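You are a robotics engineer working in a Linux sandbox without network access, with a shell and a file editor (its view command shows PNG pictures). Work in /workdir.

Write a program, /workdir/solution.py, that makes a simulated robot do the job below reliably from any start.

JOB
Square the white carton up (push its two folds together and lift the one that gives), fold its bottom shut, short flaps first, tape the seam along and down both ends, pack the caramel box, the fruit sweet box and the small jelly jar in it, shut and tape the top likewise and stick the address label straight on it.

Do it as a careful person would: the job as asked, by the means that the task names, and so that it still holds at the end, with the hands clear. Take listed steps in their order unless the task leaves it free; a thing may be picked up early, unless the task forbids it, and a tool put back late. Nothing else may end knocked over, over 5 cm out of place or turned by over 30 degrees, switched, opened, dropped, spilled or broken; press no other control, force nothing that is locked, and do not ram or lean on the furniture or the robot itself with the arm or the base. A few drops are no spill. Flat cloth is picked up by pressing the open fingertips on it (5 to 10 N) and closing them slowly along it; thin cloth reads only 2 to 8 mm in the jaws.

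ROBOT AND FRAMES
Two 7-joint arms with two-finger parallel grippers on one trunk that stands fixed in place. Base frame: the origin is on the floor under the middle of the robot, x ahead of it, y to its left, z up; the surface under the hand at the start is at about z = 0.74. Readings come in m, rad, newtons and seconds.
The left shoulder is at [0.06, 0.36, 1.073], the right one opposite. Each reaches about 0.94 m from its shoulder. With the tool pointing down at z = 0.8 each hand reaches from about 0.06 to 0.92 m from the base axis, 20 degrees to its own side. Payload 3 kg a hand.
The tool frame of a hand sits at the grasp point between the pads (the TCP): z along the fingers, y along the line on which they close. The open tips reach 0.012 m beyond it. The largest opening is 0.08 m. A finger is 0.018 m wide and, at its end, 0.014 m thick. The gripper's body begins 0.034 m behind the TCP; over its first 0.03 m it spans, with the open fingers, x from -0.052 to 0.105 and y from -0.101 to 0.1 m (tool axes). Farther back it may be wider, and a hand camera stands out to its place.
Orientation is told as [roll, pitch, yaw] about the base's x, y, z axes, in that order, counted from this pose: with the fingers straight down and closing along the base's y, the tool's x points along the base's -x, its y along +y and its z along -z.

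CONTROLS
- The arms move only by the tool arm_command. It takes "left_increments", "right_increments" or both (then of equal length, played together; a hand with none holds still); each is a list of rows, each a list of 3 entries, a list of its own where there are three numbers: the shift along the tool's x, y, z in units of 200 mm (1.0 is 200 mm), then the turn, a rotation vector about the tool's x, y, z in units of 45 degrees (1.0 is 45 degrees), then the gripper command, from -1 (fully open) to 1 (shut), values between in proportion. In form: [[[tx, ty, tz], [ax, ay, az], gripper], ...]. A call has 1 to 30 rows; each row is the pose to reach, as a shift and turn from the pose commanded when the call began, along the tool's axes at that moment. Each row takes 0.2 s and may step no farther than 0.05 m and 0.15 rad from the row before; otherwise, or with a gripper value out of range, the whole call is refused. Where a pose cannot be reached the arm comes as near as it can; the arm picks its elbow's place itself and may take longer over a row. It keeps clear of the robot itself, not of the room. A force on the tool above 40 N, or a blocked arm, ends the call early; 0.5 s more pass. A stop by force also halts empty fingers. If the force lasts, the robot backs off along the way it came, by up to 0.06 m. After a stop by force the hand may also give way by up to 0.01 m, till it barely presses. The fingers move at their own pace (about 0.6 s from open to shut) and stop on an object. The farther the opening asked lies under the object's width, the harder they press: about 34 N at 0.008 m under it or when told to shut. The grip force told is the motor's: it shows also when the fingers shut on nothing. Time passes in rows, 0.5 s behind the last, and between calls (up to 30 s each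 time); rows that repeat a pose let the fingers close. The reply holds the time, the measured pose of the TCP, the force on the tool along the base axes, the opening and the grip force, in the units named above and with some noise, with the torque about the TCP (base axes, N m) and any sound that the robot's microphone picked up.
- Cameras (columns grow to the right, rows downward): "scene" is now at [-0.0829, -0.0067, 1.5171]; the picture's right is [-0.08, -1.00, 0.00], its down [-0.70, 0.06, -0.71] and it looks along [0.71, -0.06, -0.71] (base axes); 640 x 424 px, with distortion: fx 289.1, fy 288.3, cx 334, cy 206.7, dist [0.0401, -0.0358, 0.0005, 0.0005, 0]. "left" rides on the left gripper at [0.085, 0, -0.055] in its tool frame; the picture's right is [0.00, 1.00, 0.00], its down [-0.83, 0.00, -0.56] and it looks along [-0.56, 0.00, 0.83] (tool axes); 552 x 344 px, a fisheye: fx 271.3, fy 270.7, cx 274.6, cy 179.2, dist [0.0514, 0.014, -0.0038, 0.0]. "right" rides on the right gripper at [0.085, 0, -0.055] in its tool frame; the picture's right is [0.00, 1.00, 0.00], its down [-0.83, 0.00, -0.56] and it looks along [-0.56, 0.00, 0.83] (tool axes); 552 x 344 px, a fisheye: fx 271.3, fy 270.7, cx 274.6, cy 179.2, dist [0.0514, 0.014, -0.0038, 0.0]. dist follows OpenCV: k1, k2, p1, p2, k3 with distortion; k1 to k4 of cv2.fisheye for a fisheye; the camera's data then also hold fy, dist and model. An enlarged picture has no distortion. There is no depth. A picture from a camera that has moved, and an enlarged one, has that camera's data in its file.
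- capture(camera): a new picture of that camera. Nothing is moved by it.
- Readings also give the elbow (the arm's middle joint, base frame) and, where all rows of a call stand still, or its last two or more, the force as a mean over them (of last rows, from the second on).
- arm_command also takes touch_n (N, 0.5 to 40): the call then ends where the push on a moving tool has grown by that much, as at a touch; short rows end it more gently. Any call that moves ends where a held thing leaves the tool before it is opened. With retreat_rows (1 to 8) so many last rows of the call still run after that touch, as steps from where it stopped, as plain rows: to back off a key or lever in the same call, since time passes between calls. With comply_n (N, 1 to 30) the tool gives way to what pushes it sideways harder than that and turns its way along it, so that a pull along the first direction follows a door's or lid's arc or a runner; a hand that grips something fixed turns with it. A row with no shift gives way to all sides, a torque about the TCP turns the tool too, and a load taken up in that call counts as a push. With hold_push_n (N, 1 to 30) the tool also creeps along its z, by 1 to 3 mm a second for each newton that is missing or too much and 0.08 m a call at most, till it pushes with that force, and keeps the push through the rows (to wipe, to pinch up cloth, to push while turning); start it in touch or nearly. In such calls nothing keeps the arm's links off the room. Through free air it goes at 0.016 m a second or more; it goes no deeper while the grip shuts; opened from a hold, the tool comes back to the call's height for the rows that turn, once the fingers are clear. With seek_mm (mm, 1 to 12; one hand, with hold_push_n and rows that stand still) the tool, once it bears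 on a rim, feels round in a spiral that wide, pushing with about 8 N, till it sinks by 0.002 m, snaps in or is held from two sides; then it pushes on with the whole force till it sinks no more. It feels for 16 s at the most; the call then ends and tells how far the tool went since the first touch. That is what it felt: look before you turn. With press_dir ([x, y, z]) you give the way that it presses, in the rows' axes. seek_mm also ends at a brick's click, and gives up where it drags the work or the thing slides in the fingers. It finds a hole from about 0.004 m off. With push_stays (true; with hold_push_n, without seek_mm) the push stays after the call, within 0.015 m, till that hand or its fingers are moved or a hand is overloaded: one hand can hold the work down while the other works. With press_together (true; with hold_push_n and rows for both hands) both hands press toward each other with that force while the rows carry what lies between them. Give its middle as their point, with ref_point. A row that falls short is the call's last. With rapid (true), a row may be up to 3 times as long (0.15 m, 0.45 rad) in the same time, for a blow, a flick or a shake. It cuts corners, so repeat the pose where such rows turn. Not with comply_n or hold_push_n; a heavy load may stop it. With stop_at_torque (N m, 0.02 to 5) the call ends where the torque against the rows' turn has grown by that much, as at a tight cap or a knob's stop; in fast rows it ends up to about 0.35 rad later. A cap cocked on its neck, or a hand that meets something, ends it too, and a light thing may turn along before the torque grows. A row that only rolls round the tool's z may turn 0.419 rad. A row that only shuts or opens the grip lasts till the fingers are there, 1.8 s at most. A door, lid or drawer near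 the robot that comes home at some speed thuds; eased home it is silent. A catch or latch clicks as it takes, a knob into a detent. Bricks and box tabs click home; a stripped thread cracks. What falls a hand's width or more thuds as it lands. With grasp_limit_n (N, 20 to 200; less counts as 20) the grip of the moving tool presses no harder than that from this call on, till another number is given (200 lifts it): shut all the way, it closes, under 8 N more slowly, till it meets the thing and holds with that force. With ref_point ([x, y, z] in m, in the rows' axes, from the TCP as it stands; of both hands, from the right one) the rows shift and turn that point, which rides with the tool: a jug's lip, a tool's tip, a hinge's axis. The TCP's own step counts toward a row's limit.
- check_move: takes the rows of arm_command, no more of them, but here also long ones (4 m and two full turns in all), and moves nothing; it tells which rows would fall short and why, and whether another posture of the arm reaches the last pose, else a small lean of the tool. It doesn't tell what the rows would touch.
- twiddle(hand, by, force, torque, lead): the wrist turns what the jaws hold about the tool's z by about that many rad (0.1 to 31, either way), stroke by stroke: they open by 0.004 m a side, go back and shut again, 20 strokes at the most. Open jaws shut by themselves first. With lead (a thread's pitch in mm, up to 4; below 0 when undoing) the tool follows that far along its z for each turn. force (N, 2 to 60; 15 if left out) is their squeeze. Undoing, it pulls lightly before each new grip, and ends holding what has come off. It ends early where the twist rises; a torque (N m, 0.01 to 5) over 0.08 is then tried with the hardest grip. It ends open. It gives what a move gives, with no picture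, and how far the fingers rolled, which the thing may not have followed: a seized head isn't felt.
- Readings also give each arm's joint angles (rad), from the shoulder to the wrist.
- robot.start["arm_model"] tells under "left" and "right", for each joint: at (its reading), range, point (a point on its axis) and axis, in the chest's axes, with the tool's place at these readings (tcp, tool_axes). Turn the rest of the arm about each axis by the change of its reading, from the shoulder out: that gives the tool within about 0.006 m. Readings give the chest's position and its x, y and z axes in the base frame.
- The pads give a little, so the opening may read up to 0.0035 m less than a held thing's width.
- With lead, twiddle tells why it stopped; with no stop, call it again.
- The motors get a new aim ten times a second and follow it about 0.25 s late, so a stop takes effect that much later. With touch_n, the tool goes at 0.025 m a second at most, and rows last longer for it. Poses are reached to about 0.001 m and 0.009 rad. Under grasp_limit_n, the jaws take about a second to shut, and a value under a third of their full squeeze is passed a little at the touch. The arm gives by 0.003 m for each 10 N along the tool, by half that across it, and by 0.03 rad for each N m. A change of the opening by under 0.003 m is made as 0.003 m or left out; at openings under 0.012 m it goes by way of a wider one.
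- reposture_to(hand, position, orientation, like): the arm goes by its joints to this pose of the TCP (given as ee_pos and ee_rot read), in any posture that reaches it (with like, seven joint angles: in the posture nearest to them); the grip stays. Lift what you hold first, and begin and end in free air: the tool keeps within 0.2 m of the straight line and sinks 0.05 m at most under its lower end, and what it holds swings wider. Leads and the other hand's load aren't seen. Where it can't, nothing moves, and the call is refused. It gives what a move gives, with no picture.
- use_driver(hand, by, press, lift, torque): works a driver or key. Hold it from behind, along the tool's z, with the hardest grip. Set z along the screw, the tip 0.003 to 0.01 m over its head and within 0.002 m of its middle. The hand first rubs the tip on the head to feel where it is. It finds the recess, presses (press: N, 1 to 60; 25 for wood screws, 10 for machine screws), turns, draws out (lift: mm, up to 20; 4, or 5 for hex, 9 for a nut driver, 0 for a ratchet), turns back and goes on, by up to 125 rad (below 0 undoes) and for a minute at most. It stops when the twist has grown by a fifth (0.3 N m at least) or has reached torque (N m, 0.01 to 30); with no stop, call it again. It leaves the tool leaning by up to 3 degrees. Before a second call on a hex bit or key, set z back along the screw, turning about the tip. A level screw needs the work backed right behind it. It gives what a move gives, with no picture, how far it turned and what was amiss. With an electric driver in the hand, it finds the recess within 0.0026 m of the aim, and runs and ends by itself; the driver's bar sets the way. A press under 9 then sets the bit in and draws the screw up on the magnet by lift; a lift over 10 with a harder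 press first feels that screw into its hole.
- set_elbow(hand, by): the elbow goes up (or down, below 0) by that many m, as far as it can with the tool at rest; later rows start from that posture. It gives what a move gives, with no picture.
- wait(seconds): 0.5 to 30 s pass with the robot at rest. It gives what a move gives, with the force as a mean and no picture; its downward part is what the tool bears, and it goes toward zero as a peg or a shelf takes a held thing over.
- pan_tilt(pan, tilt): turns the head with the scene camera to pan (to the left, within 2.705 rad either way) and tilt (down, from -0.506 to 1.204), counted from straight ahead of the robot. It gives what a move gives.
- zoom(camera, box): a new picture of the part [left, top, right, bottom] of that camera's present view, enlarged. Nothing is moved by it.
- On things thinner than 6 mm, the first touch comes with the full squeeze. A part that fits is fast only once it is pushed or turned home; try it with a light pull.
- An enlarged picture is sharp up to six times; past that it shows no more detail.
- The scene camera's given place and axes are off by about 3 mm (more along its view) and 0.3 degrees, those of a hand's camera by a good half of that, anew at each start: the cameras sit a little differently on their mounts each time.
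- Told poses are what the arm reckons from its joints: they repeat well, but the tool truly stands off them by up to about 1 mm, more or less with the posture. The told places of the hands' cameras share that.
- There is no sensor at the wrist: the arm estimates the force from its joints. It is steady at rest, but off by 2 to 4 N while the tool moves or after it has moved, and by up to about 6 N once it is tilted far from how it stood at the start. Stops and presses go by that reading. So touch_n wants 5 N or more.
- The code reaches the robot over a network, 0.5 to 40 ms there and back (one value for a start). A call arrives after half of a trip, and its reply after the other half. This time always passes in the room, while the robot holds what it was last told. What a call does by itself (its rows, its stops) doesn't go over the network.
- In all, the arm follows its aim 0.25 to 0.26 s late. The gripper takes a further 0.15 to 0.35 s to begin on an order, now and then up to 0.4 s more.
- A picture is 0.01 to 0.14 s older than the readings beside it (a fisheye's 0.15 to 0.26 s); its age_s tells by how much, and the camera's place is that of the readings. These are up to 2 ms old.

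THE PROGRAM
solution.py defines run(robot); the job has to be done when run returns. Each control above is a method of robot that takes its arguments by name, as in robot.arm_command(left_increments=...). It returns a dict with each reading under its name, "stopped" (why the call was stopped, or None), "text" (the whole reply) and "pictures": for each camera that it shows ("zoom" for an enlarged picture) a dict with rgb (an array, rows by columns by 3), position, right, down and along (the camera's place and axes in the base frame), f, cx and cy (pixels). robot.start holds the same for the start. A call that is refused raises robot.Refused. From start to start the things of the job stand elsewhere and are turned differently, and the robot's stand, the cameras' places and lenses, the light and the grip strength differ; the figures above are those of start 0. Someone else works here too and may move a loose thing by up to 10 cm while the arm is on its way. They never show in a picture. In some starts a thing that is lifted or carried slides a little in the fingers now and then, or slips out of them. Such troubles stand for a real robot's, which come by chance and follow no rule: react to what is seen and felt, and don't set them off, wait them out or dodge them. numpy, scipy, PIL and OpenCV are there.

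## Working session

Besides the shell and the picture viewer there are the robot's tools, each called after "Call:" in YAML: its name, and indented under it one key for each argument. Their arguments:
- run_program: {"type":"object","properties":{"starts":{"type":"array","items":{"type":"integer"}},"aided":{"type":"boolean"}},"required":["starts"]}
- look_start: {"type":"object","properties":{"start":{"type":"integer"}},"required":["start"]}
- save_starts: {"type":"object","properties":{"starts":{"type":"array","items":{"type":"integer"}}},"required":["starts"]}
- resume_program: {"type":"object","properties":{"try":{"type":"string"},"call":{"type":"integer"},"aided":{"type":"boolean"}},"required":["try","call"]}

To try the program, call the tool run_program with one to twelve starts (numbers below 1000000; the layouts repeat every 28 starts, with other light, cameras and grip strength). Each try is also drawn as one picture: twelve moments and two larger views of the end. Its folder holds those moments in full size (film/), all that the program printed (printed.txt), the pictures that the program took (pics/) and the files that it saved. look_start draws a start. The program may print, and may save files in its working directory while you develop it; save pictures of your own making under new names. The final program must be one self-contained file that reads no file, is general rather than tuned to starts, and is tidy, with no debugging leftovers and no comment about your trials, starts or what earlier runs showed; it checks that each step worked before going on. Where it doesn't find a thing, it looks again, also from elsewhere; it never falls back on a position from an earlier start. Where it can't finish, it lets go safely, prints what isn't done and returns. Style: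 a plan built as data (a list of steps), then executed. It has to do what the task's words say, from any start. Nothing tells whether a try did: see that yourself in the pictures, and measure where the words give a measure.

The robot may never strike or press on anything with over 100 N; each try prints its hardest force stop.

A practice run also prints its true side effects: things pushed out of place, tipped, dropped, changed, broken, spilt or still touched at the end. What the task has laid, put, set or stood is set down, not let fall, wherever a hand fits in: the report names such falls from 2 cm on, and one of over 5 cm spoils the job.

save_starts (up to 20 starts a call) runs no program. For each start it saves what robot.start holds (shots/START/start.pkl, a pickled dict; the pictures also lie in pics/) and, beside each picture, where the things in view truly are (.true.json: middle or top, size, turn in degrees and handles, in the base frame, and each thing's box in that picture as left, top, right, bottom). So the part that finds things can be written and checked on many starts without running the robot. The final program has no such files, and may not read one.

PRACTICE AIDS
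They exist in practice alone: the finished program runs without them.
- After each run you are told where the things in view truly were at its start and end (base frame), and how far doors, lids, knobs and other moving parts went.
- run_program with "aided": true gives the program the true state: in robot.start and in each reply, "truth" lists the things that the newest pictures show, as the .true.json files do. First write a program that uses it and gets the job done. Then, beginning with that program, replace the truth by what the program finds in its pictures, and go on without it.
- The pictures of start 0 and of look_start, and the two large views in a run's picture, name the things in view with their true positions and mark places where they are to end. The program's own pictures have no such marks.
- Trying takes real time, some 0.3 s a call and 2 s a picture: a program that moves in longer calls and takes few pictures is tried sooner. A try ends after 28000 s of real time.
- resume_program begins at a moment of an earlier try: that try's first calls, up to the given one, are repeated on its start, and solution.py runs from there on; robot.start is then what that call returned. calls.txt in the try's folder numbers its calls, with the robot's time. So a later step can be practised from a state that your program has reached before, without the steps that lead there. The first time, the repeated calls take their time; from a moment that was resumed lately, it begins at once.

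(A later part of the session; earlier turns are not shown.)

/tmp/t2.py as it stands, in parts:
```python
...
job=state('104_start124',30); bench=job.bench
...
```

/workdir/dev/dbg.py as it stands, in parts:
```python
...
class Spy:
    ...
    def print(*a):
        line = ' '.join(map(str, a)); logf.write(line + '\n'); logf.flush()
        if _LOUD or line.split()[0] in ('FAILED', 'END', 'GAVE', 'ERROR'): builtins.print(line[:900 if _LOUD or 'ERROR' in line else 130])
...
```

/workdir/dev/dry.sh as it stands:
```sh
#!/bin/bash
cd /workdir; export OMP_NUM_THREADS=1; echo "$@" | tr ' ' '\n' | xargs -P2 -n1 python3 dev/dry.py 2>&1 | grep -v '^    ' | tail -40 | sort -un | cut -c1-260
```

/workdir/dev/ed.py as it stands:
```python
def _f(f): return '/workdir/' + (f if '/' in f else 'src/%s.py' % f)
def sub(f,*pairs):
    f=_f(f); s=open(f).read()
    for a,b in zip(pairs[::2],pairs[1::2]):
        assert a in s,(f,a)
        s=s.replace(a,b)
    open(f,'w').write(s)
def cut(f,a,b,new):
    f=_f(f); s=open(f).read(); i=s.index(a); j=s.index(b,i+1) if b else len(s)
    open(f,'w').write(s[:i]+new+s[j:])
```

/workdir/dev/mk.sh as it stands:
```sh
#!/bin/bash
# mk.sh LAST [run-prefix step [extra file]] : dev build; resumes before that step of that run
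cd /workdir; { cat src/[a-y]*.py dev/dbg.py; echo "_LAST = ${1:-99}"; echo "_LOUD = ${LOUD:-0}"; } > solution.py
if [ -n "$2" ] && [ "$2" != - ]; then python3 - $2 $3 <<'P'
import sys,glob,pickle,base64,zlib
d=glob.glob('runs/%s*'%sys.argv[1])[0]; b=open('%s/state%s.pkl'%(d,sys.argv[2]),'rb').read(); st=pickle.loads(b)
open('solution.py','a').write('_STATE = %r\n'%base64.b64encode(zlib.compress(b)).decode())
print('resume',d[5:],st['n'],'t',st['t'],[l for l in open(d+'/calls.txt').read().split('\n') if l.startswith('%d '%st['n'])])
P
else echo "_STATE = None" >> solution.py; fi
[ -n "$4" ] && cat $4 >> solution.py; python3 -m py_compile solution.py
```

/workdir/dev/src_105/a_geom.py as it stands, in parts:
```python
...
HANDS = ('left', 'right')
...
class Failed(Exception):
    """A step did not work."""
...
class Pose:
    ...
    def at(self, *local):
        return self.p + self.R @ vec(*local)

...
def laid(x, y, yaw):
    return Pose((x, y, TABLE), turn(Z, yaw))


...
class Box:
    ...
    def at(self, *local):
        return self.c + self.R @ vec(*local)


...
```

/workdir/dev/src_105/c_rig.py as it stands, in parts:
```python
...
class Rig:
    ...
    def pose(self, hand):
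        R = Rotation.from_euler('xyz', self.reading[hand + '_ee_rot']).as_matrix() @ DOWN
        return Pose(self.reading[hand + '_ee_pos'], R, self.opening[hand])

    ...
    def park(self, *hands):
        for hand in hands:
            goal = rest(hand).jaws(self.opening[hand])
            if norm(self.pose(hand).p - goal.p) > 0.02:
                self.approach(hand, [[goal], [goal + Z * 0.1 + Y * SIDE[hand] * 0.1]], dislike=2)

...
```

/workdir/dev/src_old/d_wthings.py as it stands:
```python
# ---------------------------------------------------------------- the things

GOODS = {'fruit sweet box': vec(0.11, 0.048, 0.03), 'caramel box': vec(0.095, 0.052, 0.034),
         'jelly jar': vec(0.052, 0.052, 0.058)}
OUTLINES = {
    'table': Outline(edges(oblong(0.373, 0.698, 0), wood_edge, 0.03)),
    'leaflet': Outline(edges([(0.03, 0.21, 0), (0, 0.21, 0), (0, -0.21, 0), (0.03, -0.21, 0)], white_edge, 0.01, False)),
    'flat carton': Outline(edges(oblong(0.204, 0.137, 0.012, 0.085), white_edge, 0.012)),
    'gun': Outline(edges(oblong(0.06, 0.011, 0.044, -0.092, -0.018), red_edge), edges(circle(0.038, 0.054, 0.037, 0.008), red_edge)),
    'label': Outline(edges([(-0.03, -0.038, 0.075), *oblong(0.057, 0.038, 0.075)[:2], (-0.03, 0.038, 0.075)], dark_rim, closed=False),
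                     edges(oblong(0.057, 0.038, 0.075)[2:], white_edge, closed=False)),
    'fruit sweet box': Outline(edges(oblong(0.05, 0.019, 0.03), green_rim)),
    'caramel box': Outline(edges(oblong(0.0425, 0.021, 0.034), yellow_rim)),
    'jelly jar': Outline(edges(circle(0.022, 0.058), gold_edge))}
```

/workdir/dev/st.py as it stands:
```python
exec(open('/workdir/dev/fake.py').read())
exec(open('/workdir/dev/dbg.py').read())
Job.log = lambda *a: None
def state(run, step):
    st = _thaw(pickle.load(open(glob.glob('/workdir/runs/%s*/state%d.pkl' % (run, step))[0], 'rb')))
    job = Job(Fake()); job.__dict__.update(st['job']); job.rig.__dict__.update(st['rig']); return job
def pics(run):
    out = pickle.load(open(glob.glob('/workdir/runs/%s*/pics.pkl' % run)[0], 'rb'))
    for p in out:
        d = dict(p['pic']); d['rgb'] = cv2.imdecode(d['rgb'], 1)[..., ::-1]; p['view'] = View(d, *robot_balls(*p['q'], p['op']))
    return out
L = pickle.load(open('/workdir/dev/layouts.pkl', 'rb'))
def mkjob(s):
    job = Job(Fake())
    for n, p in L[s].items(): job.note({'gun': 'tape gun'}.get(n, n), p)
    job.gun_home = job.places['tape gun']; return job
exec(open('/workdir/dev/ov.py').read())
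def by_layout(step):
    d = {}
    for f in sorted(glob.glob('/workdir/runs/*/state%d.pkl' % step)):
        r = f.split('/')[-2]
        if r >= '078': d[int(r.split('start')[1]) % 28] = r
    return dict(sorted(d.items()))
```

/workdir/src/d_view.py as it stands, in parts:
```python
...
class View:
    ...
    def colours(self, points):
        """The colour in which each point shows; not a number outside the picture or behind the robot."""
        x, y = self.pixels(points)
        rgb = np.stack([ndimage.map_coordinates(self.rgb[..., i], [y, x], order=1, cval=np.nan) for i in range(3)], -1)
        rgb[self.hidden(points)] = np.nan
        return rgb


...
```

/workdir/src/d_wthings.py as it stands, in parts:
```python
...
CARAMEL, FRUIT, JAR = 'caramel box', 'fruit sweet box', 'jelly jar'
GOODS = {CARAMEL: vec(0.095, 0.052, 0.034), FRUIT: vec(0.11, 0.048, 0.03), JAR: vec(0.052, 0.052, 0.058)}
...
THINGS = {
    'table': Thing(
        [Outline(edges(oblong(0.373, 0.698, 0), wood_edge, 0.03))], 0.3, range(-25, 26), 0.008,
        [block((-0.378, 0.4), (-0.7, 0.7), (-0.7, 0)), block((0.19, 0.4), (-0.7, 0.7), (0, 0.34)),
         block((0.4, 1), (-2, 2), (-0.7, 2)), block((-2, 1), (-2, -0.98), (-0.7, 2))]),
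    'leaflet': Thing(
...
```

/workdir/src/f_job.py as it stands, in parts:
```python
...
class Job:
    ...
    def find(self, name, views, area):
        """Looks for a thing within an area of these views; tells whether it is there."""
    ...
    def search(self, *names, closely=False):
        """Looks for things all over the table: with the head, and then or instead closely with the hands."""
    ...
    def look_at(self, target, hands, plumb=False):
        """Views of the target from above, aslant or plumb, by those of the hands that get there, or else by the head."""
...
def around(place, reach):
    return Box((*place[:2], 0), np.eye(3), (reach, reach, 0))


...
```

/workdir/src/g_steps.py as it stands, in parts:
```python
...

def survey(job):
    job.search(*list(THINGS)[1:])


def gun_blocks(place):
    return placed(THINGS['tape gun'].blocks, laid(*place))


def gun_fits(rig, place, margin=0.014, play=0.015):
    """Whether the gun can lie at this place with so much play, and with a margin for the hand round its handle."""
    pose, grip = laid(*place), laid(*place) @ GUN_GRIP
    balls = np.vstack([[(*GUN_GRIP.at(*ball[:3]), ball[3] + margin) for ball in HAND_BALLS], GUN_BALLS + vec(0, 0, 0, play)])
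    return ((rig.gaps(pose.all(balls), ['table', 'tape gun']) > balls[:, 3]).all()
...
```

```bash
cd /workdir && export OMP_NUM_THREADS=1; sed -n '/^def green(/,/^def edges/p' src/d_view.py | grep -v '^$'; tail -3 dev/mkset.py; cat dev/cases.py; tail -3 dev/bench.py; python3 - <<'E'
exec(open('/workdir/dev/st.py').read())
for p in pics('111_start165'):
    if p['n'] in (10,34):
        t=p['T']['caramel box']; v=p['view']; pose=laid(0.526,0.505,119.8)
        print(v.colours(np.array([pose.at(0.0,y,0.034) for y in np.arange(0.015,0.030,0.002)])).round().astype(int).tolist())
E
```

```text
def green(rgb):
    return 1.0 * (tint(rgb, 1, 0) > 0.05)
def ochre(rgb):
    return (tint(rgb, 1, 2) - tint(rgb, 0, 1) > 0.2) * (tint(rgb, 0, 1) > 0.05) - green(rgb)
def yellower(inside, outside):
    return tint(outside, 1, 2) - tint(outside, 0, 1) - tint(inside, 1, 2) + tint(inside, 0, 1)
def greener(inside, outside):
    return tint(outside, 1, 0) - tint(inside, 1, 0)
# How well the colours inside and outside of an edge suit each kind of edge, from 0 to 1.
def any_edge(inside, outside):
    return ramp(norm(np.log((inside + 10) / (outside + 10))), 0.08, 0.45)
def white_edge(inside, outside):
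    return ramp(np.log((inside[..., 2] + 10) / (outside[..., 2] + 10)), 0.05, 0.35) * ramp(tint(inside, 0, 2), 0.5, 0.3)
def glare_edge(inside, outside):
    return ramp(np.log((inside.mean(-1) + 10) / (outside.mean(-1) + 10)), 0.03, 0.18) * ramp(inside.mean(-1), 190, 220)
def yellow_rim(inside, outside):
    return white_edge(inside, outside) * ramp(greener(inside, outside), 0.05, 0.01) * ramp(yellower(inside, outside), 0.03, 0.2)
def yellow_glare(inside, outside):
    return glare_edge(inside, outside) * ramp(greener(inside, outside), 0.05, 0.01)
def green_rim(inside, outside):
    return white_edge(inside, outside) * ramp(greener(inside, outside), -0.02, 0.08)
def green_glare(inside, outside):
    return glare_edge(inside, outside) * np.maximum(ramp(yellower(inside, outside), 0.25, 0.1), ramp(greener(inside, outside), 0, 0.08))
def ochre_face(inside, _):
    return ramp(tint(inside, 1, 2) - tint(inside, 0, 1), 0.1, 0.3) * (1 - green(inside))
def green_face(inside, _):
    return ramp(tint(inside, 1, 0), 0, 0.1)
def jar_face(inside, outside):
    return np.maximum(ochre_face(inside, outside), white_edge(inside, outside) * ramp(inside[..., 0], 120, 160))
def face_edge(kind, inside, outside):
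    return any_edge(inside, outside) * kind(inside, outside)
def dark_rim(inside, outside):
    return ramp(np.log((inside[..., 0] + 10) / (outside[..., 0] + 10)), 0.2, 0.7) * ramp(tint(outside, 0, 2), 0.25, 0.05)
def red_edge(inside, outside):
    return ramp(tint(inside, 0, 1) - tint(outside, 0, 1), 0.05, 0.3) * ramp(tint(inside, 0, 1), 0.55, 0.8)
def gold_edge(inside, outside):
    gold = ramp(tint(inside, 1, 2) - tint(inside, 0, 1), 0.0, 0.2) * ramp(tint(inside, 0, 1), 0.5, 0.38)
    return any_edge(inside, outside) * np.maximum(gold, ramp(inside[..., 0], 205, 230))
def grey_edge(inside, outside):
    return any_edge(inside, outside) * ramp(tint(inside, 0, 2), 0.35, 0.2)
def wood_edge(inside, outside):
    return any_edge(inside, outside) * ramp(tint(inside, 0, 2), 0.1, 0.25)
class Outline:
    """Points on the edges of a thing, each with its way along the edge, its way outward and its kind of edge."""
    def __init__(self, *parts):
        self.points, self.along, self.out, self.kinds = (np.concatenate(column) for column in zip(*parts))
    def moved(self, pose):
        return Outline((self.points @ pose.R.T + pose.p, self.along @ pose.R.T, self.out @ pose.R.T, self.kinds))
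    def outward(self, eye):
        """For each point, the way across the edge and out of the thing as it is seen from the eye."""
        across = unit(np.cross(self.along, self.points - eye))
        return across * np.sign((across * self.out).sum(1, keepdims=True))
class Panels:
    """The outline of white panels, each given by a corner and two sides."""
    def __init__(self, panels):
        self.panels = np.array(panels)
        corner, a, b = self.panels.transpose(1, 0, 2)
        starts, sides = np.vstack([corner, corner + b, corner, corner + a]), np.vstack([a, a, b, b])
        self.points = (starts[:, None] + np.linspace(0.1, 0.9, 8)[:, None] * sides[:, None]).reshape(-1, 3)
        self.along = np.repeat(sides, 8, 0)
        self.kinds = [white_edge] * len(self.points)
    def covers(self, eye, points):
        corner, a, b = self.panels.transpose(1, 0, 2)
        depth, s, t = np.linalg.inv(np.stack([corner - eye, a, b], 2)).transpose(1, 0, 2) @ (points - eye).T
        return ((s > 0) & (s < depth) & (t > 0) & (t < depth)).any(0)[:, None]
    def outward(self, eye):
        """As for an outline, but nought where a panel lies on both sides of the edge."""
        across = unit(np.cross(self.along, self.points - eye))
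        return across * (1.0 * self.covers(eye, self.points - 0.003 * across) - self.covers(eye, self.points + 0.003 * across))
def edges(corners, kind, spacing=0.008, closed=True):
    print(s, run, len(keep))
    out += keep
pickle.dump(out, open('/workdir/dev/set.pkl', 'wb'))
exec(open('/workdir/dev/st.py').read())
S = pickle.load(open('/workdir/dev/set.pkl', 'rb'))
def mkview(p):
    d = dict(p['pic']); d['rgb'] = cv2.imdecode(d['rgb'], 1)[..., ::-1]; return View(d, *robot_balls(*p['q'], p['op']))
cases = []
tags = {}
for p in S:
    v = mkview(p)
    for n in (CARAMEL, FRUIT, JAR, 'tape gun', 'label', 'flat carton'):
        t = p['T'].get(_NAMES.get(n, 'white carton' if n == 'flat carton' else n))
        tp = true_place(p['T'], n)
        if t is None or tp is None: continue
        z = {CARAMEL: .757, FRUIT: .755, JAR: .769, 'tape gun': .769, 'label': .815, 'flat carton': .742}[n]
        if abs(t['centre'][2] - z) > 0.003: continue
        if n == 'flat carton' and ctrue(p['T'])[2] > 6: continue
        key = {'tape gun': 'gun', 'flat carton': 'carton'}.get(n, n)
        if not (p['n'] < 14 and p['cam'] == 'scene' or key in p['tag'] or ('clear' in p['tag'] and n in GOODS)): continue
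        o = THINGS[n].outlines[0].moved(laid(*tp))
        vis = np.isfinite(v.colours(o.points)).all(1).mean()
        far = norm(laid(*tp).p - v.eye)
        if vis < 0.8 or (p['cam'] != 'scene' and far > 0.42): continue
        cases.append(dict(p=p, name=n, tp=tp, vis=vis, far=far, res=far / v.data['f']))
from collections import Counter
print(Counter((c['name'], c['p']['cam'] == 'scene') for c in cases)); print(set(p['tag'] for p in S))
pickle.dump(cases, open('/workdir/dev/cases.pkl', 'wb'))
        if len(x): print(name, 'scene' if k else 'hand', len(x), 'score', np.percentile(x[:, 1], [0, 10, 50]).round(2), 'share', np.percentile(x[:, 2], [0, 10, 50]).round(2), 'err', np.percentile(x[:, 3], [50, 90, 100]).round(1), 'false', np.percentile(x[:, 5], [50, 90, 100]).round(2), np.percentile(x[:, 6], [50, 90, 100]).round(2))
if __name__ == '__main__':
    for n in sys.argv[1:]: run({'c': CARAMEL, 'f': FRUIT, 'j': JAR, 'g': 'tape gun', 'l': 'label', 'k': 'flat carton'}[n], 0.65)
[[214, 193, 176], [243, 225, 215], [239, 226, 211], [240, 219, 181], [222, 186, 111], [211, 171, 85], [100, 73, 24], [65, 42, 24]]
[[230, 217, 201], [229, 217, 204], [237, 219, 197], [207, 168, 82], [213, 169, 68], [96, 66, 20], [53, 34, 25], [50, 31, 23]]
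```

```bash
cd /workdir && sed -n '/^def match/,/^class Carton/p' src/d_wthings.py | head -30; sed -n '/^def spot/,/^def hunt/p' src/d_view.py; sed -n 16,23p src/d_wthings.py; grep -n "FRUIT: Thing" -A2 src/d_wthings.py
```

```text
def match(view, thing, outline, area, skip):
    """How well the outline suits at the best place that shows the thing's paint, that place, and the share of it found there."""
    for _ in range(3):
        place, score = spot(view, outline, area, thing.yaws, thing.cell, skip)
        place, share = fit([view], lambda *at: outline.moved(laid(*at)), place, vec(0.01, 0.01, 5))
        box = placed(thing.blocks, laid(*place))[0]
        sides = np.vstack([edges(oblong(*(box.half[:2] - 0.002), z * box.half[2]), None, 0.004)[0] for z in steps(-0.8, 0.8, 0.4)])
        if not thing.paint or thing.paint(view.colours(box.c + sides @ box.R.T)).mean() > 0.04:
            return score, place, share
        skip = [*skip, box]
    return 0, place, 0


def prism(corner, a, b, c):
    """The six sides of a slanted block."""
    return [(corner + shift * k, p, q) for shift, p, q in ((a, b, c), (b, a, c), (c, a, b)) for k in (0, 1)]


def lying_tube(x, y, yaw, angle):
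    """The opened carton on its front wall, with the short walls at this angle to it."""
    pose = laid(x, y, yaw)
    u, w, _ = pose.R.T
    half = LONG + CARD / sin(max(angle, 60))
    return Panels(prism(pose.at(-half, -HIGH - FLAP + 0.001, 0), 2 * half * u, 2 * (HIGH + FLAP - 0.001) * w,
                        2 * WIDE * (u * cos(angle) + Z * sin(angle)) + 2 * CARD * Z))


class Carton:
def spot(view, outline, area, yaws, cell=0.003, skip=()):
    """The best place (x, y, yaw) for an outline within an area, and how well it suits there."""
    margin = int(norm(outline.points[:, :2]).max() / cell) + 2
    level = TABLE + outline.points[:, 2].mean()
    grid = plane(Box((*area.c[:2], level), area.R, (*(area.half[:2] + margin * cell), 0)), cell)
    rgb = view.colours(grid)
    for box, level in product(skip, (0, 0.95)):
        height = box.c[2] + level * box.half[2]
        rgb[distance([box], view.eye + (grid - view.eye) * (height - view.eye[2]) / (grid[..., 2:] - view.eye[2])) < 0] = np.nan
    shifted = [cv2.warpAffine(rgb, np.float32([[1, 0, 1.2 * sin(a)], [0, 1, 1.2 * cos(a)]]), rgb.shape[1::-1])
               for a in range(0, 360, 30)]
    suits = {kind: [cv2.blur(cv2.dilate(np.nan_to_num(kind(shifted[k], shifted[k - 6])), np.ones((2, 2))), (2, 2), anchor=(0, 0))
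                    for k in range(12)] for kind in set(outline.kinds)}
    rows, columns = np.array(grid.shape[:2]) - 2 * margin
    best = (-1, None)
    for yaw in yaws:
        R = area.R.T @ turn(Z, yaw)
        total = np.zeros((rows, columns), np.float32)
        for point, out, kind in zip(outline.points @ R.T, outline.out @ R.T, outline.kinds):
            i, j = np.round(point[:2] / cell).astype(int) + margin
            total += suits[kind][round(heading(out) / 30)][i:i + rows, j:j + columns]
        i, j = np.unravel_index(total.argmax(), total.shape)
        if total[i, j] > best[0]:
            best = total[i, j], vec(*grid[i + margin, j + margin, :2], yaw)
    return best[1], best[0] / len(outline.points)


def hunt(view, model, guess):
def goods_blocks(name):
    length, width, height = GOODS[name]
    return [block((-length / 2, length / 2), (-width / 2, width / 2), (0, height))]


# Each thing that lies on the table: the outlines that it may show, how much of one has to be seen,
# the turns and the grid to search with, the blocks that it fills, and the paint that tells it from others.
Thing = namedtuple('Thing', 'outlines sure yaws cell blocks paint', defaults=[None])
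45:    FRUIT: Thing(
46-        [Outline(edges(oblong(0.05, 0.019, 0.03), green_rim)), Outline(edges(oblong(0.055, 0.024, 0.03), green_glare))],
47-        0.5, range(0, 180, 5), 0.003, goods_blocks(FRUIT), green),
```

```bash
cd /workdir && head -16 runs/111_start165/log.txt | cut -c1-120; grep -n "'label': Thing" -A3 src/d_wthings.py; for n in "label" "tape gun" "flat carton" "leaflet" "caramel box" "fruit sweet box" "jelly jar"; do for f in runs/09[2-9]*/log.txt runs/10[0-5]*/log.txt runs/11*/log.txt; do awk '/^== /{on=($2==0)} on' $f | grep "find $n" | head -1; done | sed -E 's/.*\] //' | python3 -c "
import sys,numpy as np,re
r=np.array([[float(x) for x in (re.split('[ ,/]',l.replace(' ERR','').strip())+[0,0,0])[:5]] for l in sys.stdin])
e=np.hypot(r[:,2],r[:,3]); print('$n',len(r),'score',np.percentile(r[e<30,0],[0,5,50]).round(2),'share',np.percentile(r[e<30,1],[0,5,50]).round(2),'bad',r[e>=30][:,:4].tolist())"; done
```

```text
== 0 look the table over #1 t=1 real 0
  find table [0.863 0.084 3.691] 0.73 0.65 
  find leaflet [0.872 0.167 1.293] 0.96 0.96 
  find flat carton [  0.645   0.155 -83.681] 0.99 0.84 ERR 4,2/-0.3
  find tape gun [ 0.748 -0.196 -2.328] 0.83 0.83 
  find label [ 0.676 -0.402 19.115] 1.00 1.00 ERR 1,-2/0.1
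  find fruit sweet box [  0.538   0.506 120.014] 0.74 0.75 ERR -88,49/18.0
  find caramel box [  0.5     0.489 119.494] 0.30 0.53 ERR -28,-17/-0.5
  find jelly jar [ 0.582  0.316 -0.   ] 1.00 1.00 ERR 2,3/0.0
  find caramel box [  0.526   0.505 119.784] 0.42 1.00 ERR -2,-1/-0.2
  find caramel box [ 0.659 -0.424 97.641] 0.00 0.00 ERR 131,-930/-22.4
  find caramel box [  0.531   0.523 120.711] 0.56 0.92 ERR 3,17/0.7
== 1 choose where to work #15 t=25 real 50
#15 benches 9.7 2.7 F [0. 1. 1.] [ 1. -0. 1.] th=2.0 c=[0.651 0.068 0.747] yaw=-83.3 tilt=0.1
#15 places [-0.06 0.08 0. ] [ 0.61 0.12 -53. ] [0. 0.] F [0. 1. 1.] [ 1. -0. 1.] th=2.0 c=[0.651 0.068 0.747] yaw=-83.3 
== 2 set the goods aside #15 t=25 real 266
40:    'label': Thing(
41-        [Outline(edges([(-0.03, -0.038, 0.075), *oblong(0.057, 0.038, 0.075)[:2], (-0.03, 0.038, 0.075)], dark_rim, closed=False),
42-                 edges(oblong(0.057, 0.038, 0.075)[2:], white_edge, closed=False))],
43-        0.55, range(-76, 77, 4), 0.003,
label 84 score [0.36 0.85 0.99] share [0.48 0.95 1.  ] bad []
tape gun 84 score [0.66 0.77 0.85] share [0.55 0.67 0.8 ] bad []
flat carton 84 score [0.97 0.98 1.  ] share [0.69 0.84 0.94] bad []
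leaflet 84 score [0.88 0.92 1.  ] share [0.83 0.86 0.96] bad []
caramel box 84 score [0.54 0.67 0.89] share [0.59 0.73 0.97] bad [[0.3, 0.53, -28.0, -17.0]]
fruit sweet box 84 score [0.66 0.7  0.86] share [0.65 0.72 0.95] bad [[0.74, 0.75, -88.0, 49.0]]
jelly jar 84 score [0.92 0.98 1.  ] share [1. 1. 1.] bad [[0.39, 0.92, -223.0, -10.0], [0.49, 0.75, -214.0, -13.0]]
```

```bash
cd /workdir && export OMP_NUM_THREADS=1 && python3 - <<'E'
exec(open('/workdir/dev/ed.py').read())
sub('g_steps','''def survey(job):
    job.search(*list(THINGS)[1:])
''','''def survey(job):
    """Finds the things on the table; the goods, which may look alike from afar, are made sure of from close by."""
    job.search(*(name for name in THINGS if name not in ('table', *GOODS)))
    try:
        job.search(FRUIT, CARAMEL, JAR)
        for name in GOODS:
            if not job.find(name, job.look_at(laid(*job.places[name]).p, HANDS, plumb=True), around(job.places[name], 0.05)):
                raise Failed('the %s is not where it seemed to be' % name)
    except Failed:
        job.search(*GOODS, closely=True)
    job.rig.park(*HANDS)
''')
E
LAST=2 dev/dry.sh 4 17 20 25 && dev/mk.sh 99
```

```text
4 (choose wh 100s) J C #42 15rad 46deg 105s
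17 (choose wh 51s) J C F #59 19rad 45deg 55s
20 (choose wh 18s) J C F #54 17rad 45deg 22s
25 (choose wh 35s) J C F #51 12rad 22deg 39s
```

Call:
run_program:
  starts: [165,166,167,169,173,174,175,176,177,178]
  aided: true

```text
start 165: the program ran to its end; ended at 1188 s after 544 calls; force stops 0; side effects: none; picture: runs/112_start165/film.png
truly, at the start (base frame, m): white carton middle [0.641, 0.153, 0.742], turned -83.0 degrees; caramel box middle [0.528, 0.506, 0.757], turned -60.0 degrees; white carton inside top [0.595, 0.147, 0.828], turned -83.0 degrees; fruit sweet box middle [0.626, 0.457, 0.755], turned 102.0 degrees; small jelly jar middle [0.58, 0.313, 0.769], turned -85.0 degrees; address label middle [0.675, -0.4, 0.815], turned -71.0 degrees; white carton back bottom flap middle [0.566, -0.027, 0.752], turned to 0.0 degrees (shut 90.0, open 0.0); white carton left bottom flap middle [0.546, 0.177, 0.749], turned to 0.0 degrees (shut 90.0, open 0.0); white carton left wall middle [0.637, 0.188, 0.749], turned to 2.0 degrees (shut 90.0, open 0.0); white carton front bottom flap middle [0.546, 0.142, 0.742], turned to 0.0 degrees (shut 90.0, open 0.0); white carton back wall middle [0.661, -0.016, 0.752], turned to 178.0 degrees (shut 90.0, open 0.0); white carton left top flap middle [0.729, 0.198, 0.749], turned to 0.0 degrees (shut 90.0, open 0.0)
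truly, at the end (base frame, m): white carton middle [0.71, 0.164, 0.795], turned -58.0 degrees; white carton inside top [0.637, 0.118, 0.748], turned -58.0 degrees; address label middle [0.673, 0.136, 0.851], turned 32.0 degrees
truly, parts that move: white carton back bottom flap turns from 90 (shut) to 0 (open) degrees: 0 at the start, -2.9 to 90.5 on the way, 90 at the end; white carton left bottom flap turns from 90 (shut) to 0 (open) degrees: 0 at the start, 0 to 156 on the way, 89.7 at the end; white carton left wall turns from 90 (shut) to 0 (open) degrees: 2 at the start, 2 to 135 on the way, 89.5 at the end; white carton front bottom flap turns from 90 (shut) to 0 (open) degrees: 0 at the start, 0 to 90.6 on the way, 90 at the end; white carton back wall turns from 90 (shut) to 0 (open) degrees: 178 at the start, 45 to 178 on the way, 90.5 at the end; white carton left top flap turns from 90 (shut) to 0 (open) degrees: 0 at the start, 0 to 153.5 on the way, 94.8 at the end; white carton front top flap turns from 90 (shut) to 0 (open) degrees: 0 at the start, -0.2 to 90.6 on the way, 90.5 at the end; white carton back top flap turns from 90 (shut) to 0 (open) degrees: 0 at the start, 0 to 90.6 on the way, 90.5 at the end
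END #544 real 1672

start 166: the program ran to its end; ended at 1351 s after 644 calls; force stops 0; side effects: none; picture: runs/112_start166/film.png
truly, at the start (base frame, m): white carton middle [0.692, 0.181, 0.742], turned -78.0 degrees; caramel box middle [0.519, 0.415, 0.757], turned -163.0 degrees; white carton inside top [0.646, 0.171, 0.828], turned -78.0 degrees; fruit sweet box middle [0.821, 0.492, 0.755], turned 20.0 degrees; small jelly jar middle [0.844, 0.395, 0.769], turned -72.0 degrees; address label middle [0.722, -0.329, 0.815], turned -78.0 degrees; white carton right bottom flap middle [0.646, -0.039, 0.745], turned to -0.0 degrees (shut 90.0, open 0.0); white carton back bottom flap middle [0.634, -0.006, 0.752], turned to 0.0 degrees (shut 90.0, open 0.0); white carton left bottom flap middle [0.594, 0.195, 0.749], turned to 0.0 degrees (shut 90.0, open 0.0); white carton back wall middle [0.728, 0.015, 0.752], turned to 178.0 degrees (shut 90.0, open 0.0); red tape gun middle [0.805, -0.178, 0.769], turned 12.0 degrees; label feeder middle [0.748, -0.324, 0.777], turned -78.0 degrees; white carton front bottom flap middle [0.598, 0.16, 0.742], turned to 0.0 degrees (shut 90.0, open 0.0); white carton left wall middle [0.684, 0.215, 0.749], turned to 2.0 degrees (shut 90.0, open 0.0); white carton back top flap middle [0.822, 0.036, 0.752], turned to 0.0 degrees (shut 90.0, open 0.0)
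truly, at the end (base frame, m): white carton middle [0.696, 0.197, 0.795], turned -58.0 degrees; white carton inside top [0.622, 0.15, 0.748], turned -58.0 degrees; address label middle [0.657, 0.166, 0.85], turned -149.0 degrees
truly, parts that move: white carton right bottom flap turns from 90 (shut) to 0 (open) degrees: -0 at the start, -0 to 160.7 on the way, 89.7 at the end; white carton back bottom flap turns from 90 (shut) to 0 (open) degrees: 0 at the start, -2.8 to 90.5 on the way, 90 at the end; white carton left bottom flap turns from 90 (shut) to 0 (open) degrees: 0 at the start, 0 to 150.4 on the way, 89.7 at the end; white carton back wall turns from 90 (shut) to 0 (open) degrees: 178 at the start, 45 to 178 on the way, 92.2 at the end; white carton front bottom flap turns from 90 (shut) to 0 (open) degrees: 0 at the start, 0 to 90.3 on the way, 90 at the end; white carton left wall turns from 90 (shut) to 0 (open) degrees: 2 at the start, 2 to 135 on the way, 87.8 at the end; white carton back top flap turns from 90 (shut) to 0 (open) degrees: 0 at the start, -0.2 to 90.4 on the way, 90.3 at the end; white carton left top flap turns from 90 (shut) to 0 (open) degrees: 0 at the start, 0 to 152.1 on the way, 92.7 at the end
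FAILED 2 #33 the left arm was stopped on its way ['shift_goods', 'put', 'approach']
END #644 real 1791

start 167: the program ran to its end; ended at 1299 s after 598 calls; force stops 0; side effects: none; picture: runs/112_start167/film.png
truly, at the start (base frame, m): white carton middle [0.688, 0.115, 0.742], turned -84.0 degrees; caramel box middle [0.682, 0.344, 0.757], turned 35.0 degrees; white carton inside top [0.641, 0.11, 0.828], turned -84.0 degrees; fruit sweet box middle [0.816, 0.421, 0.755], turned -140.0 degrees; small jelly jar middle [0.811, 0.294, 0.769], turned 107.0 degrees; address label middle [0.633, -0.445, 0.815], turned -75.0 degrees; white carton back bottom flap middle [0.611, -0.064, 0.752], turned to 0.0 degrees (shut 90.0, open 0.0); white carton front bottom flap middle [0.592, 0.105, 0.742], turned to 0.0 degrees (shut 90.0, open 0.0); white carton back wall middle [0.706, -0.053, 0.752], turned to 178.0 degrees (shut 90.0, open 0.0); white carton left bottom flap middle [0.592, 0.14, 0.749], turned to 0.0 degrees (shut 90.0, open 0.0); white carton left wall middle [0.684, 0.15, 0.749], turned to 2.0 degrees (shut 90.0, open 0.0); white carton back top flap middle [0.802, -0.043, 0.752], turned to 0.0 degrees (shut 90.0, open 0.0); red tape gun middle [0.749, -0.25, 0.769], turned -11.0 degrees; white carton left top flap middle [0.776, 0.161, 0.749], turned to 0.0 degrees (shut 90.0, open 0.0); white carton front top flap middle [0.783, 0.126, 0.742], turned to 0.0 degrees (shut 90.0, open 0.0)
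truly, at the end (base frame, m): white carton middle [0.744, 0.154, 0.795], turned -54.0 degrees; white carton inside top [0.674, 0.103, 0.748], turned -54.0 degrees; address label middle [0.709, 0.114, 0.85], turned -145.0 degrees
truly, parts that move: white carton back bottom flap turns from 90 (shut) to 0 (open) degrees: 0 at the start, -2.7 to 90.4 on the way, 90 at the end; white carton front bottom flap turns from 90 (shut) to 0 (open) degrees: 0 at the start, 0 to 90.5 on the way, 90 at the end; white carton back wall turns from 90 (shut) to 0 (open) degrees: 178 at the start, 45 to 178 on the way, 92.3 at the end; white carton left bottom flap turns from 90 (shut) to 0 (open) degrees: 0 at the start, 0 to 162.3 on the way, 89.7 at the end; white carton left wall turns from 90 (shut) to 0 (open) degrees: 2 at the start, 2 to 135 on the way, 87.7 at the end; white carton back top flap turns from 90 (shut) to 0 (open) degrees: 0 at the start, -1.3 to 90.4 on the way, 90.3 at the end; white carton left top flap turns from 90 (shut) to 0 (open) degrees: 0 at the start, 0 to 158.8 on the way, 97.1 at the end; white carton front top flap turns from 90 (shut) to 0 (open) degrees: 0 at the start, 0 to 90.4 on the way, 90.4 at the end
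FAILED 9 #183 the carton has moved ['close_in', 'confirm']
END #598 real 1753

start 169: the program ran to its end; ended at 1353 s after 653 calls; force stops 0; side effects: none; picture: runs/112_start169/film.png
truly, at the start (base frame, m): white carton middle [0.642, 0.184, 0.742], turned -78.0 degrees; caramel box middle [0.806, 0.354, 0.757], turned -178.0 degrees; white carton inside top [0.596, 0.174, 0.828], turned -78.0 degrees; fruit sweet box middle [0.692, 0.449, 0.755], turned 82.0 degrees; small jelly jar middle [0.497, 0.469, 0.769], turned 136.0 degrees; address label middle [0.671, -0.326, 0.815], turned -78.0 degrees; red tape gun middle [0.754, -0.175, 0.769], turned 12.0 degrees; white carton back wall middle [0.678, 0.018, 0.752], turned to 178.0 degrees (shut 90.0, open 0.0); white carton left bottom flap middle [0.544, 0.199, 0.749], turned to 0.0 degrees (shut 90.0, open 0.0); white carton back bottom flap middle [0.584, -0.002, 0.752], turned to 0.0 degrees (shut 90.0, open 0.0); label feeder middle [0.696, -0.321, 0.777], turned -78.0 degrees; white carton back top flap middle [0.772, 0.038, 0.752], turned to 0.0 degrees (shut 90.0, open 0.0); white carton front bottom flap middle [0.548, 0.164, 0.742], turned to 0.0 degrees (shut 90.0, open 0.0); white carton left wall middle [0.635, 0.218, 0.749], turned to 2.0 degrees (shut 90.0, open 0.0)
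truly, at the end (base frame, m): white carton middle [0.636, 0.203, 0.795], turned -57.0 degrees; caramel box middle [0.608, 0.154, 0.763], turned -146.0 degrees; white carton inside top [0.563, 0.156, 0.748], turned -57.0 degrees; address label middle [0.594, 0.179, 0.85], turned -147.0 degrees
truly, parts that move: white carton back wall turns from 90 (shut) to 0 (open) degrees: 178 at the start, 45 to 178 on the way, 90.2 at the end; white carton left bottom flap turns from 90 (shut) to 0 (open) degrees: 0 at the start, 0 to 154.7 on the way, 89.7 at the end; white carton back bottom flap turns from 90 (shut) to 0 (open) degrees: 0 at the start, -2.8 to 90.6 on the way, 90 at the end; white carton back top flap turns from 90 (shut) to 0 (open) degrees: 0 at the start, 0 to 90.6 on the way, 90.5 at the end; white carton front bottom flap turns from 90 (shut) to 0 (open) degrees: 0 at the start, 0 to 90.7 on the way, 90 at the end; white carton left wall turns from 90 (shut) to 0 (open) degrees: 2 at the start, 2 to 135 on the way, 89.8 at the end; white carton left top flap turns from 90 (shut) to 0 (open) degrees: 0 at the start, 0 to 154.7 on the way, 94.4 at the end; white carton front top flap turns from 90 (shut) to 0 (open) degrees: 0 at the start, -0.1 to 90.5 on the way, 90.5 at the end
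END #652 real 1725

start 173: the program ran to its end; ended at 1323 s after 617 calls; force stops 0; side effects: none; picture: runs/112_start173/film.png
truly, at the start (base frame, m): white carton middle [0.616, 0.287, 0.742], turned -60.0 degrees; caramel box middle [0.508, 0.521, 0.757], turned 114.0 degrees; white carton inside top [0.575, 0.264, 0.828], turned -60.0 degrees; fruit sweet box middle [0.628, 0.548, 0.755], turned -104.0 degrees; small jelly jar middle [0.747, 0.625, 0.769], turned 154.0 degrees; address label middle [0.729, -0.224, 0.815], turned -75.0 degrees; white carton back bottom flap middle [0.616, 0.092, 0.752], turned to 0.0 degrees (shut 90.0, open 0.0); white carton back wall middle [0.7, 0.139, 0.752], turned to 178.0 degrees (shut 90.0, open 0.0); white carton front bottom flap middle [0.532, 0.239, 0.742], turned to 0.0 degrees (shut 90.0, open 0.0); red tape gun middle [0.754, -0.044, 0.769], turned 13.0 degrees; white carton left bottom flap middle [0.518, 0.272, 0.749], turned to 0.0 degrees (shut 90.0, open 0.0); white carton left wall middle [0.599, 0.317, 0.749], turned to 2.0 degrees (shut 90.0, open 0.0); label feeder middle [0.754, -0.217, 0.777], turned -75.0 degrees; white carton left top flap middle [0.679, 0.363, 0.749], turned to 0.0 degrees (shut 90.0, open 0.0); white carton back top flap middle [0.784, 0.186, 0.752], turned to 0.0 degrees (shut 90.0, open 0.0); white carton front top flap middle [0.7, 0.334, 0.742], turned to 0.0 degrees (shut 90.0, open 0.0)
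truly, at the end (base frame, m): white carton middle [0.687, 0.302, 0.795], turned -60.0 degrees; white carton inside top [0.612, 0.259, 0.748], turned -60.0 degrees; address label middle [0.648, 0.276, 0.85], turned -150.0 degrees
truly, parts that move: white carton back bottom flap turns from 90 (shut) to 0 (open) degrees: 0 at the start, -2.8 to 90.5 on the way, 90 at the end; white carton back wall turns from 90 (shut) to 0 (open) degrees: 178 at the start, 45 to 178 on the way, 91.2 at the end; white carton front bottom flap turns from 90 (shut) to 0 (open) degrees: 0 at the start, 0 to 90.6 on the way, 90 at the end; white carton left bottom flap turns from 90 (shut) to 0 (open) degrees: 0 at the start, 0 to 156.6 on the way, 89.7 at the end; white carton left wall turns from 90 (shut) to 0 (open) degrees: 2 at the start, 2 to 135 on the way, 88.8 at the end; white carton left top flap turns from 90 (shut) to 0 (open) degrees: 0 at the start, 0 to 156.5 on the way, 95.4 at the end; white carton back top flap turns from 90 (shut) to 0 (open) degrees: 0 at the start, 0 to 90.5 on the way, 90.4 at the end; white carton front top flap turns from 90 (shut) to 0 (open) degrees: 0 at the start, -0.3 to 90.5 on the way, 90.5 at the end
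END #617 real 1778

start 174: the program ran to its end; ended at 1404 s after 672 calls; force stops 0; side effects: none; picture: runs/112_start174/film.png
truly, at the start (base frame, m): white carton middle [0.689, -0.012, 0.742], turned -74.0 degrees; caramel box middle [0.607, 0.225, 0.757], turned 29.0 degrees; white carton inside top [0.643, -0.025, 0.828], turned -74.0 degrees; fruit sweet box middle [0.712, 0.355, 0.755], turned 55.0 degrees; small jelly jar middle [0.826, 0.174, 0.769], turned 67.0 degrees; address label middle [0.566, -0.535, 0.815], turned -100.0 degrees; white carton back bottom flap middle [0.642, -0.201, 0.752], turned to 0.0 degrees (shut 90.0, open 0.0); white carton back wall middle [0.735, -0.175, 0.752], turned to 178.0 degrees (shut 90.0, open 0.0); white carton front bottom flap middle [0.596, -0.038, 0.742], turned to 0.0 degrees (shut 90.0, open 0.0); white carton left bottom flap middle [0.59, -0.003, 0.749], turned to 0.0 degrees (shut 90.0, open 0.0); red tape gun middle [0.714, -0.362, 0.769], turned 0.0 degrees; white carton back top flap middle [0.827, -0.149, 0.752], turned to -0.0 degrees (shut 90.0, open 0.0); white carton left wall middle [0.679, 0.022, 0.749], turned to 2.0 degrees (shut 90.0, open 0.0); white carton front top flap middle [0.781, 0.014, 0.742], turned to 0.0 degrees (shut 90.0, open 0.0); white carton left top flap middle [0.768, 0.047, 0.749], turned to 0.0 degrees (shut 90.0, open 0.0); label feeder middle [0.591, -0.54, 0.777], turned -100.0 degrees
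truly, at the end (base frame, m): white carton middle [0.653, 0.068, 0.795], turned -59.0 degrees; address label middle [0.613, 0.042, 0.85], turned -150.0 degrees
truly, parts that move: white carton back bottom flap turns from 90 (shut) to 0 (open) degrees: 0 at the start, -2.7 to 90.4 on the way, 90 at the end; white carton back wall turns from 90 (shut) to 0 (open) degrees: 178 at the start, 45 to 178 on the way, 92.3 at the end; white carton front bottom flap turns from 90 (shut) to 0 (open) degrees: 0 at the start, 0 to 90.4 on the way, 90 at the end; white carton left bottom flap turns from 90 (shut) to 0 (open) degrees: 0 at the start, 0 to 154.2 on the way, 89.7 at the end; white carton back top flap turns from 90 (shut) to 0 (open) degrees: -0 at the start, -0.3 to 90.4 on the way, 90.3 at the end; white carton left wall turns from 90 (shut) to 0 (open) degrees: 2 at the start, 2 to 135 on the way, 87.7 at the end; white carton front top flap turns from 90 (shut) to 0 (open) degrees: 0 at the start, 0 to 90.4 on the way, 90.4 at the end; white carton left top flap turns from 90 (shut) to 0 (open) degrees: 0 at the start, 0 to 155.7 on the way, 95.1 at the end
FAILED 11 #208 the tape gun is caught ['roll']
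FAILED 11 #297 the right arm was stopped on its way ['poise_gun', '<genexpr>', 'travel']
END #672 real 1803

start 175: the program ran to its end; ended at 1298 s after 620 calls; force stops 0; side effects: none; picture: runs/112_start175/film.png
truly, at the start (base frame, m): caramel box middle [0.638, 0.298, 0.757], turned 10.0 degrees; white carton inside top [0.651, 0.128, 0.828], turned -85.0 degrees; fruit sweet box middle [0.759, 0.397, 0.755], turned 91.0 degrees; small jelly jar middle [0.619, 0.382, 0.769], turned -104.0 degrees; address label middle [0.736, -0.414, 0.815], turned -103.0 degrees; white carton back bottom flap middle [0.617, -0.046, 0.752], turned to 0.0 degrees (shut 90.0, open 0.0); white carton right bottom flap middle [0.624, -0.08, 0.745], turned to -0.0 degrees (shut 90.0, open 0.0); white carton back wall middle [0.713, -0.037, 0.752], turned to 178.0 degrees (shut 90.0, open 0.0); white carton front bottom flap middle [0.602, 0.124, 0.742], turned to 0.0 degrees (shut 90.0, open 0.0); white carton left bottom flap middle [0.603, 0.159, 0.749], turned to 0.0 degrees (shut 90.0, open 0.0); white carton left wall middle [0.695, 0.167, 0.749], turned to 2.0 degrees (shut 90.0, open 0.0); white carton back top flap middle [0.809, -0.029, 0.752], turned to 0.0 degrees (shut 90.0, open 0.0); red tape gun middle [0.777, -0.238, 0.769], turned 10.0 degrees
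truly, at the end (base frame, m): white carton middle [0.703, 0.166, 0.795], turned -50.0 degrees; caramel box middle [0.682, 0.111, 0.763], turned 41.0 degrees; address label middle [0.671, 0.13, 0.85], turned -140.0 degrees
truly, parts that move: white carton back bottom flap turns from 90 (shut) to 0 (open) degrees: 0 at the start, -2.9 to 90.4 on the way, 90 at the end; white carton right bottom flap turns from 90 (shut) to 0 (open) degrees: -0 at the start, -0 to 149.8 on the way, 89.7 at the end; white carton back wall turns from 90 (shut) to 0 (open) degrees: 178 at the start, 45 to 178 on the way, 91.7 at the end; white carton front bottom flap turns from 90 (shut) to 0 (open) degrees: 0 at the start, 0 to 90.6 on the way, 90.1 at the end; white carton left bottom flap turns from 90 (shut) to 0 (open) degrees: 0 at the start, 0 to 163.7 on the way, 89.7 at the end; white carton left wall turns from 90 (shut) to 0 (open) degrees: 2 at the start, 2 to 135 on the way, 88.3 at the end; white carton back top flap turns from 90 (shut) to 0 (open) degrees: 0 at the start, 0 to 90.4 on the way, 90.3 at the end; white carton left top flap turns from 90 (shut) to 0 (open) degrees: 0 at the start, 0 to 157.8 on the way, 96.5 at the end
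FAILED 17 #359 the left arm was stopped on its way ['approach', 'travel', 'swing']
END #620 real 1811

start 176: the program ran to its end; ended at 1178 s after 546 calls; force stops 0; side effects: none; picture: runs/112_start176/film.png
truly, at the start (base frame, m): white carton middle [0.651, 0.08, 0.742], turned -92.0 degrees; caramel box middle [0.602, 0.398, 0.757], turned 100.0 degrees; white carton inside top [0.604, 0.081, 0.828], turned -92.0 degrees; fruit sweet box middle [0.679, 0.329, 0.755], turned -95.0 degrees; small jelly jar middle [0.774, 0.359, 0.769], turned -64.0 degrees; address label middle [0.555, -0.422, 0.815], turned -92.0 degrees; white carton back bottom flap middle [0.549, -0.087, 0.752], turned to 0.0 degrees (shut 90.0, open 0.0); white carton back wall middle [0.645, -0.09, 0.752], turned to 178.0 degrees (shut 90.0, open 0.0); white carton left bottom flap middle [0.56, 0.118, 0.749], turned to 0.0 degrees (shut 90.0, open 0.0); red tape gun middle [0.672, -0.296, 0.769], turned -2.0 degrees; white carton front bottom flap middle [0.554, 0.083, 0.742], turned to 0.0 degrees (shut 90.0, open 0.0); white carton back top flap middle [0.742, -0.093, 0.752], turned to 0.0 degrees (shut 90.0, open 0.0); label feeder middle [0.581, -0.423, 0.777], turned -92.0 degrees; white carton left wall middle [0.652, 0.115, 0.749], turned to 2.0 degrees (shut 90.0, open 0.0); white carton left top flap middle [0.744, 0.112, 0.749], turned to 0.0 degrees (shut 90.0, open 0.0); white carton front top flap middle [0.747, 0.077, 0.742], turned to 0.0 degrees (shut 90.0, open 0.0)
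truly, at the end (base frame, m): white carton middle [0.682, 0.141, 0.795], turned -52.0 degrees; white carton inside top [0.613, 0.088, 0.748], turned -52.0 degrees; address label middle [0.648, 0.108, 0.85], turned -143.0 degrees
truly, parts that move: white carton back bottom flap turns from 90 (shut) to 0 (open) degrees: 0 at the start, -2.8 to 90.5 on the way, 90 at the end; white carton back wall turns from 90 (shut) to 0 (open) degrees: 178 at the start, 45 to 178 on the way, 91 at the end; white carton left bottom flap turns from 90 (shut) to 0 (open) degrees: 0 at the start, 0 to 157.5 on the way, 89.7 at the end; white carton front bottom flap turns from 90 (shut) to 0 (open) degrees: 0 at the start, 0 to 90.6 on the way, 90 at the end; white carton back top flap turns from 90 (shut) to 0 (open) degrees: 0 at the start, 0 to 90.5 on the way, 90.4 at the end; white carton left wall turns from 90 (shut) to 0 (open) degrees: 2 at the start, 2 to 135 on the way, 89 at the end; white carton left top flap turns from 90 (shut) to 0 (open) degrees: 0 at the start, 0 to 157.3 on the way, 96.2 at the end; white carton front top flap turns from 90 (shut) to 0 (open) degrees: 0 at the start, 0 to 90.5 on the way, 90.5 at the end
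END #546 real 1616

start 177: the program ran to its end; ended at 1174 s after 562 calls; force stops 0; side effects: none; picture: runs/112_start177/film.png
truly, at the start (base frame, m): caramel box middle [0.578, 0.121, 0.757], turned -165.0 degrees; white carton inside top [0.564, -0.094, 0.828], turned -101.0 degrees; fruit sweet box middle [0.75, 0.127, 0.755], turned -66.0 degrees; small jelly jar middle [0.844, 0.02, 0.769], turned -143.0 degrees; address label middle [0.464, -0.61, 0.815], turned -112.0 degrees; white carton back bottom flap middle [0.482, -0.251, 0.752], turned to 0.0 degrees (shut 90.0, open 0.0); white carton back wall middle [0.576, -0.27, 0.752], turned to 178.0 degrees (shut 90.0, open 0.0); red tape gun middle [0.55, -0.469, 0.769], turned -10.0 degrees; white carton back top flap middle [0.67, -0.289, 0.752], turned to 0.0 degrees (shut 90.0, open 0.0); white carton left bottom flap middle [0.526, -0.051, 0.749], turned to 0.0 degrees (shut 90.0, open 0.0); white carton left wall middle [0.617, -0.069, 0.749], turned to 2.0 degrees (shut 90.0, open 0.0); white carton front bottom flap middle [0.515, -0.085, 0.742], turned to 0.0 degrees (shut 90.0, open 0.0); white carton left top flap middle [0.707, -0.088, 0.749], turned to 0.0 degrees (shut 90.0, open 0.0); white carton front top flap middle [0.704, -0.123, 0.742], turned to 0.0 degrees (shut 90.0, open 0.0); label feeder middle [0.488, -0.62, 0.777], turned -112.0 degrees
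truly, at the end (base frame, m): white carton middle [0.643, 0.083, 0.795], turned -58.0 degrees; address label middle [0.599, 0.059, 0.85], turned -148.0 degrees; label feeder middle [0.488, -0.62, 0.777], turned -112.0 degrees
truly, parts that move: white carton back bottom flap turns from 90 (shut) to 0 (open) degrees: 0 at the start, -2.9 to 90.6 on the way, 90 at the end; white carton back wall turns from 90 (shut) to 0 (open) degrees: 178 at the start, 45 to 178 on the way, 90.4 at the end; white carton back top flap turns from 90 (shut) to 0 (open) degrees: 0 at the start, -0.1 to 90.6 on the way, 90.5 at the end; white carton left bottom flap turns from 90 (shut) to 0 (open) degrees: 0 at the start, 0 to 146 on the way, 89.7 at the end; white carton left wall turns from 90 (shut) to 0 (open) degrees: 2 at the start, 2 to 135 on the way, 89.6 at the end; white carton front bottom flap turns from 90 (shut) to 0 (open) degrees: 0 at the start, 0 to 90.6 on the way, 90 at the end; white carton left top flap turns from 90 (shut) to 0 (open) degrees: 0 at the start, 0 to 156.3 on the way, 95.6 at the end; white carton front top flap turns from 90 (shut) to 0 (open) degrees: 0 at the start, -0.1 to 90.6 on the way, 90.6 at the end
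END #560 real 1527

start 178: the program ran to its end; ended at 1185 s after 559 calls; force stops 0; side effects: none; picture: runs/112_start178/film.png
truly, at the start (base frame, m): white carton middle [0.632, 0.102, 0.742], turned -79.0 degrees; caramel box middle [0.644, 0.308, 0.757], turned -171.0 degrees; white carton inside top [0.586, 0.093, 0.828], turned -79.0 degrees; fruit sweet box middle [0.771, 0.413, 0.755], turned 37.0 degrees; small jelly jar middle [0.76, 0.278, 0.769], turned 71.0 degrees; address label middle [0.651, -0.435, 0.815], turned -120.0 degrees; white carton back bottom flap middle [0.57, -0.083, 0.752], turned to 0.0 degrees (shut 90.0, open 0.0); white carton back wall middle [0.665, -0.065, 0.752], turned to 178.0 degrees (shut 90.0, open 0.0); white carton back top flap middle [0.759, -0.047, 0.752], turned to 0.0 degrees (shut 90.0, open 0.0); white carton front bottom flap middle [0.537, 0.083, 0.742], turned to 0.0 degrees (shut 90.0, open 0.0); red tape gun middle [0.746, -0.284, 0.769], turned -6.0 degrees; white carton left bottom flap middle [0.535, 0.119, 0.749], turned to 0.0 degrees (shut 90.0, open 0.0); white carton left wall middle [0.625, 0.136, 0.749], turned to 2.0 degrees (shut 90.0, open 0.0); white carton front top flap middle [0.727, 0.12, 0.742], turned to 0.0 degrees (shut 90.0, open 0.0); white carton left top flap middle [0.716, 0.154, 0.749], turned to 0.0 degrees (shut 90.0, open 0.0); label feeder middle [0.674, -0.448, 0.777], turned -120.0 degrees
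truly, at the end (base frame, m): white carton middle [0.704, 0.117, 0.795], turned -60.0 degrees; address label middle [0.664, 0.089, 0.85], turned 29.0 degrees
truly, parts that move: white carton back bottom flap turns from 90 (shut) to 0 (open) degrees: 0 at the start, -2.8 to 90.3 on the way, 90 at the end; white carton back wall turns from 90 (shut) to 0 (open) degrees: 178 at the start, 45 to 178 on the way, 92.3 at the end; white carton back top flap turns from 90 (shut) to 0 (open) degrees: 0 at the start, 0 to 90.4 on the way, 90.3 at the end; white carton front bottom flap turns from 90 (shut) to 0 (open) degrees: 0 at the start, 0 to 90.5 on the way, 90 at the end; white carton left bottom flap turns from 90 (shut) to 0 (open) degrees: 0 at the start, 0 to 164.6 on the way, 89.7 at the end; white carton left wall turns from 90 (shut) to 0 (open) degrees: 2 at the start, 2 to 135 on the way, 87.7 at the end; white carton front top flap turns from 90 (shut) to 0 (open) degrees: 0 at the start, -0.4 to 90.4 on the way, 90.4 at the end; white carton left top flap turns from 90 (shut) to 0 (open) degrees: 0 at the start, 0 to 156.9 on the way, 95.9 at the end
END #559 real 1601
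```

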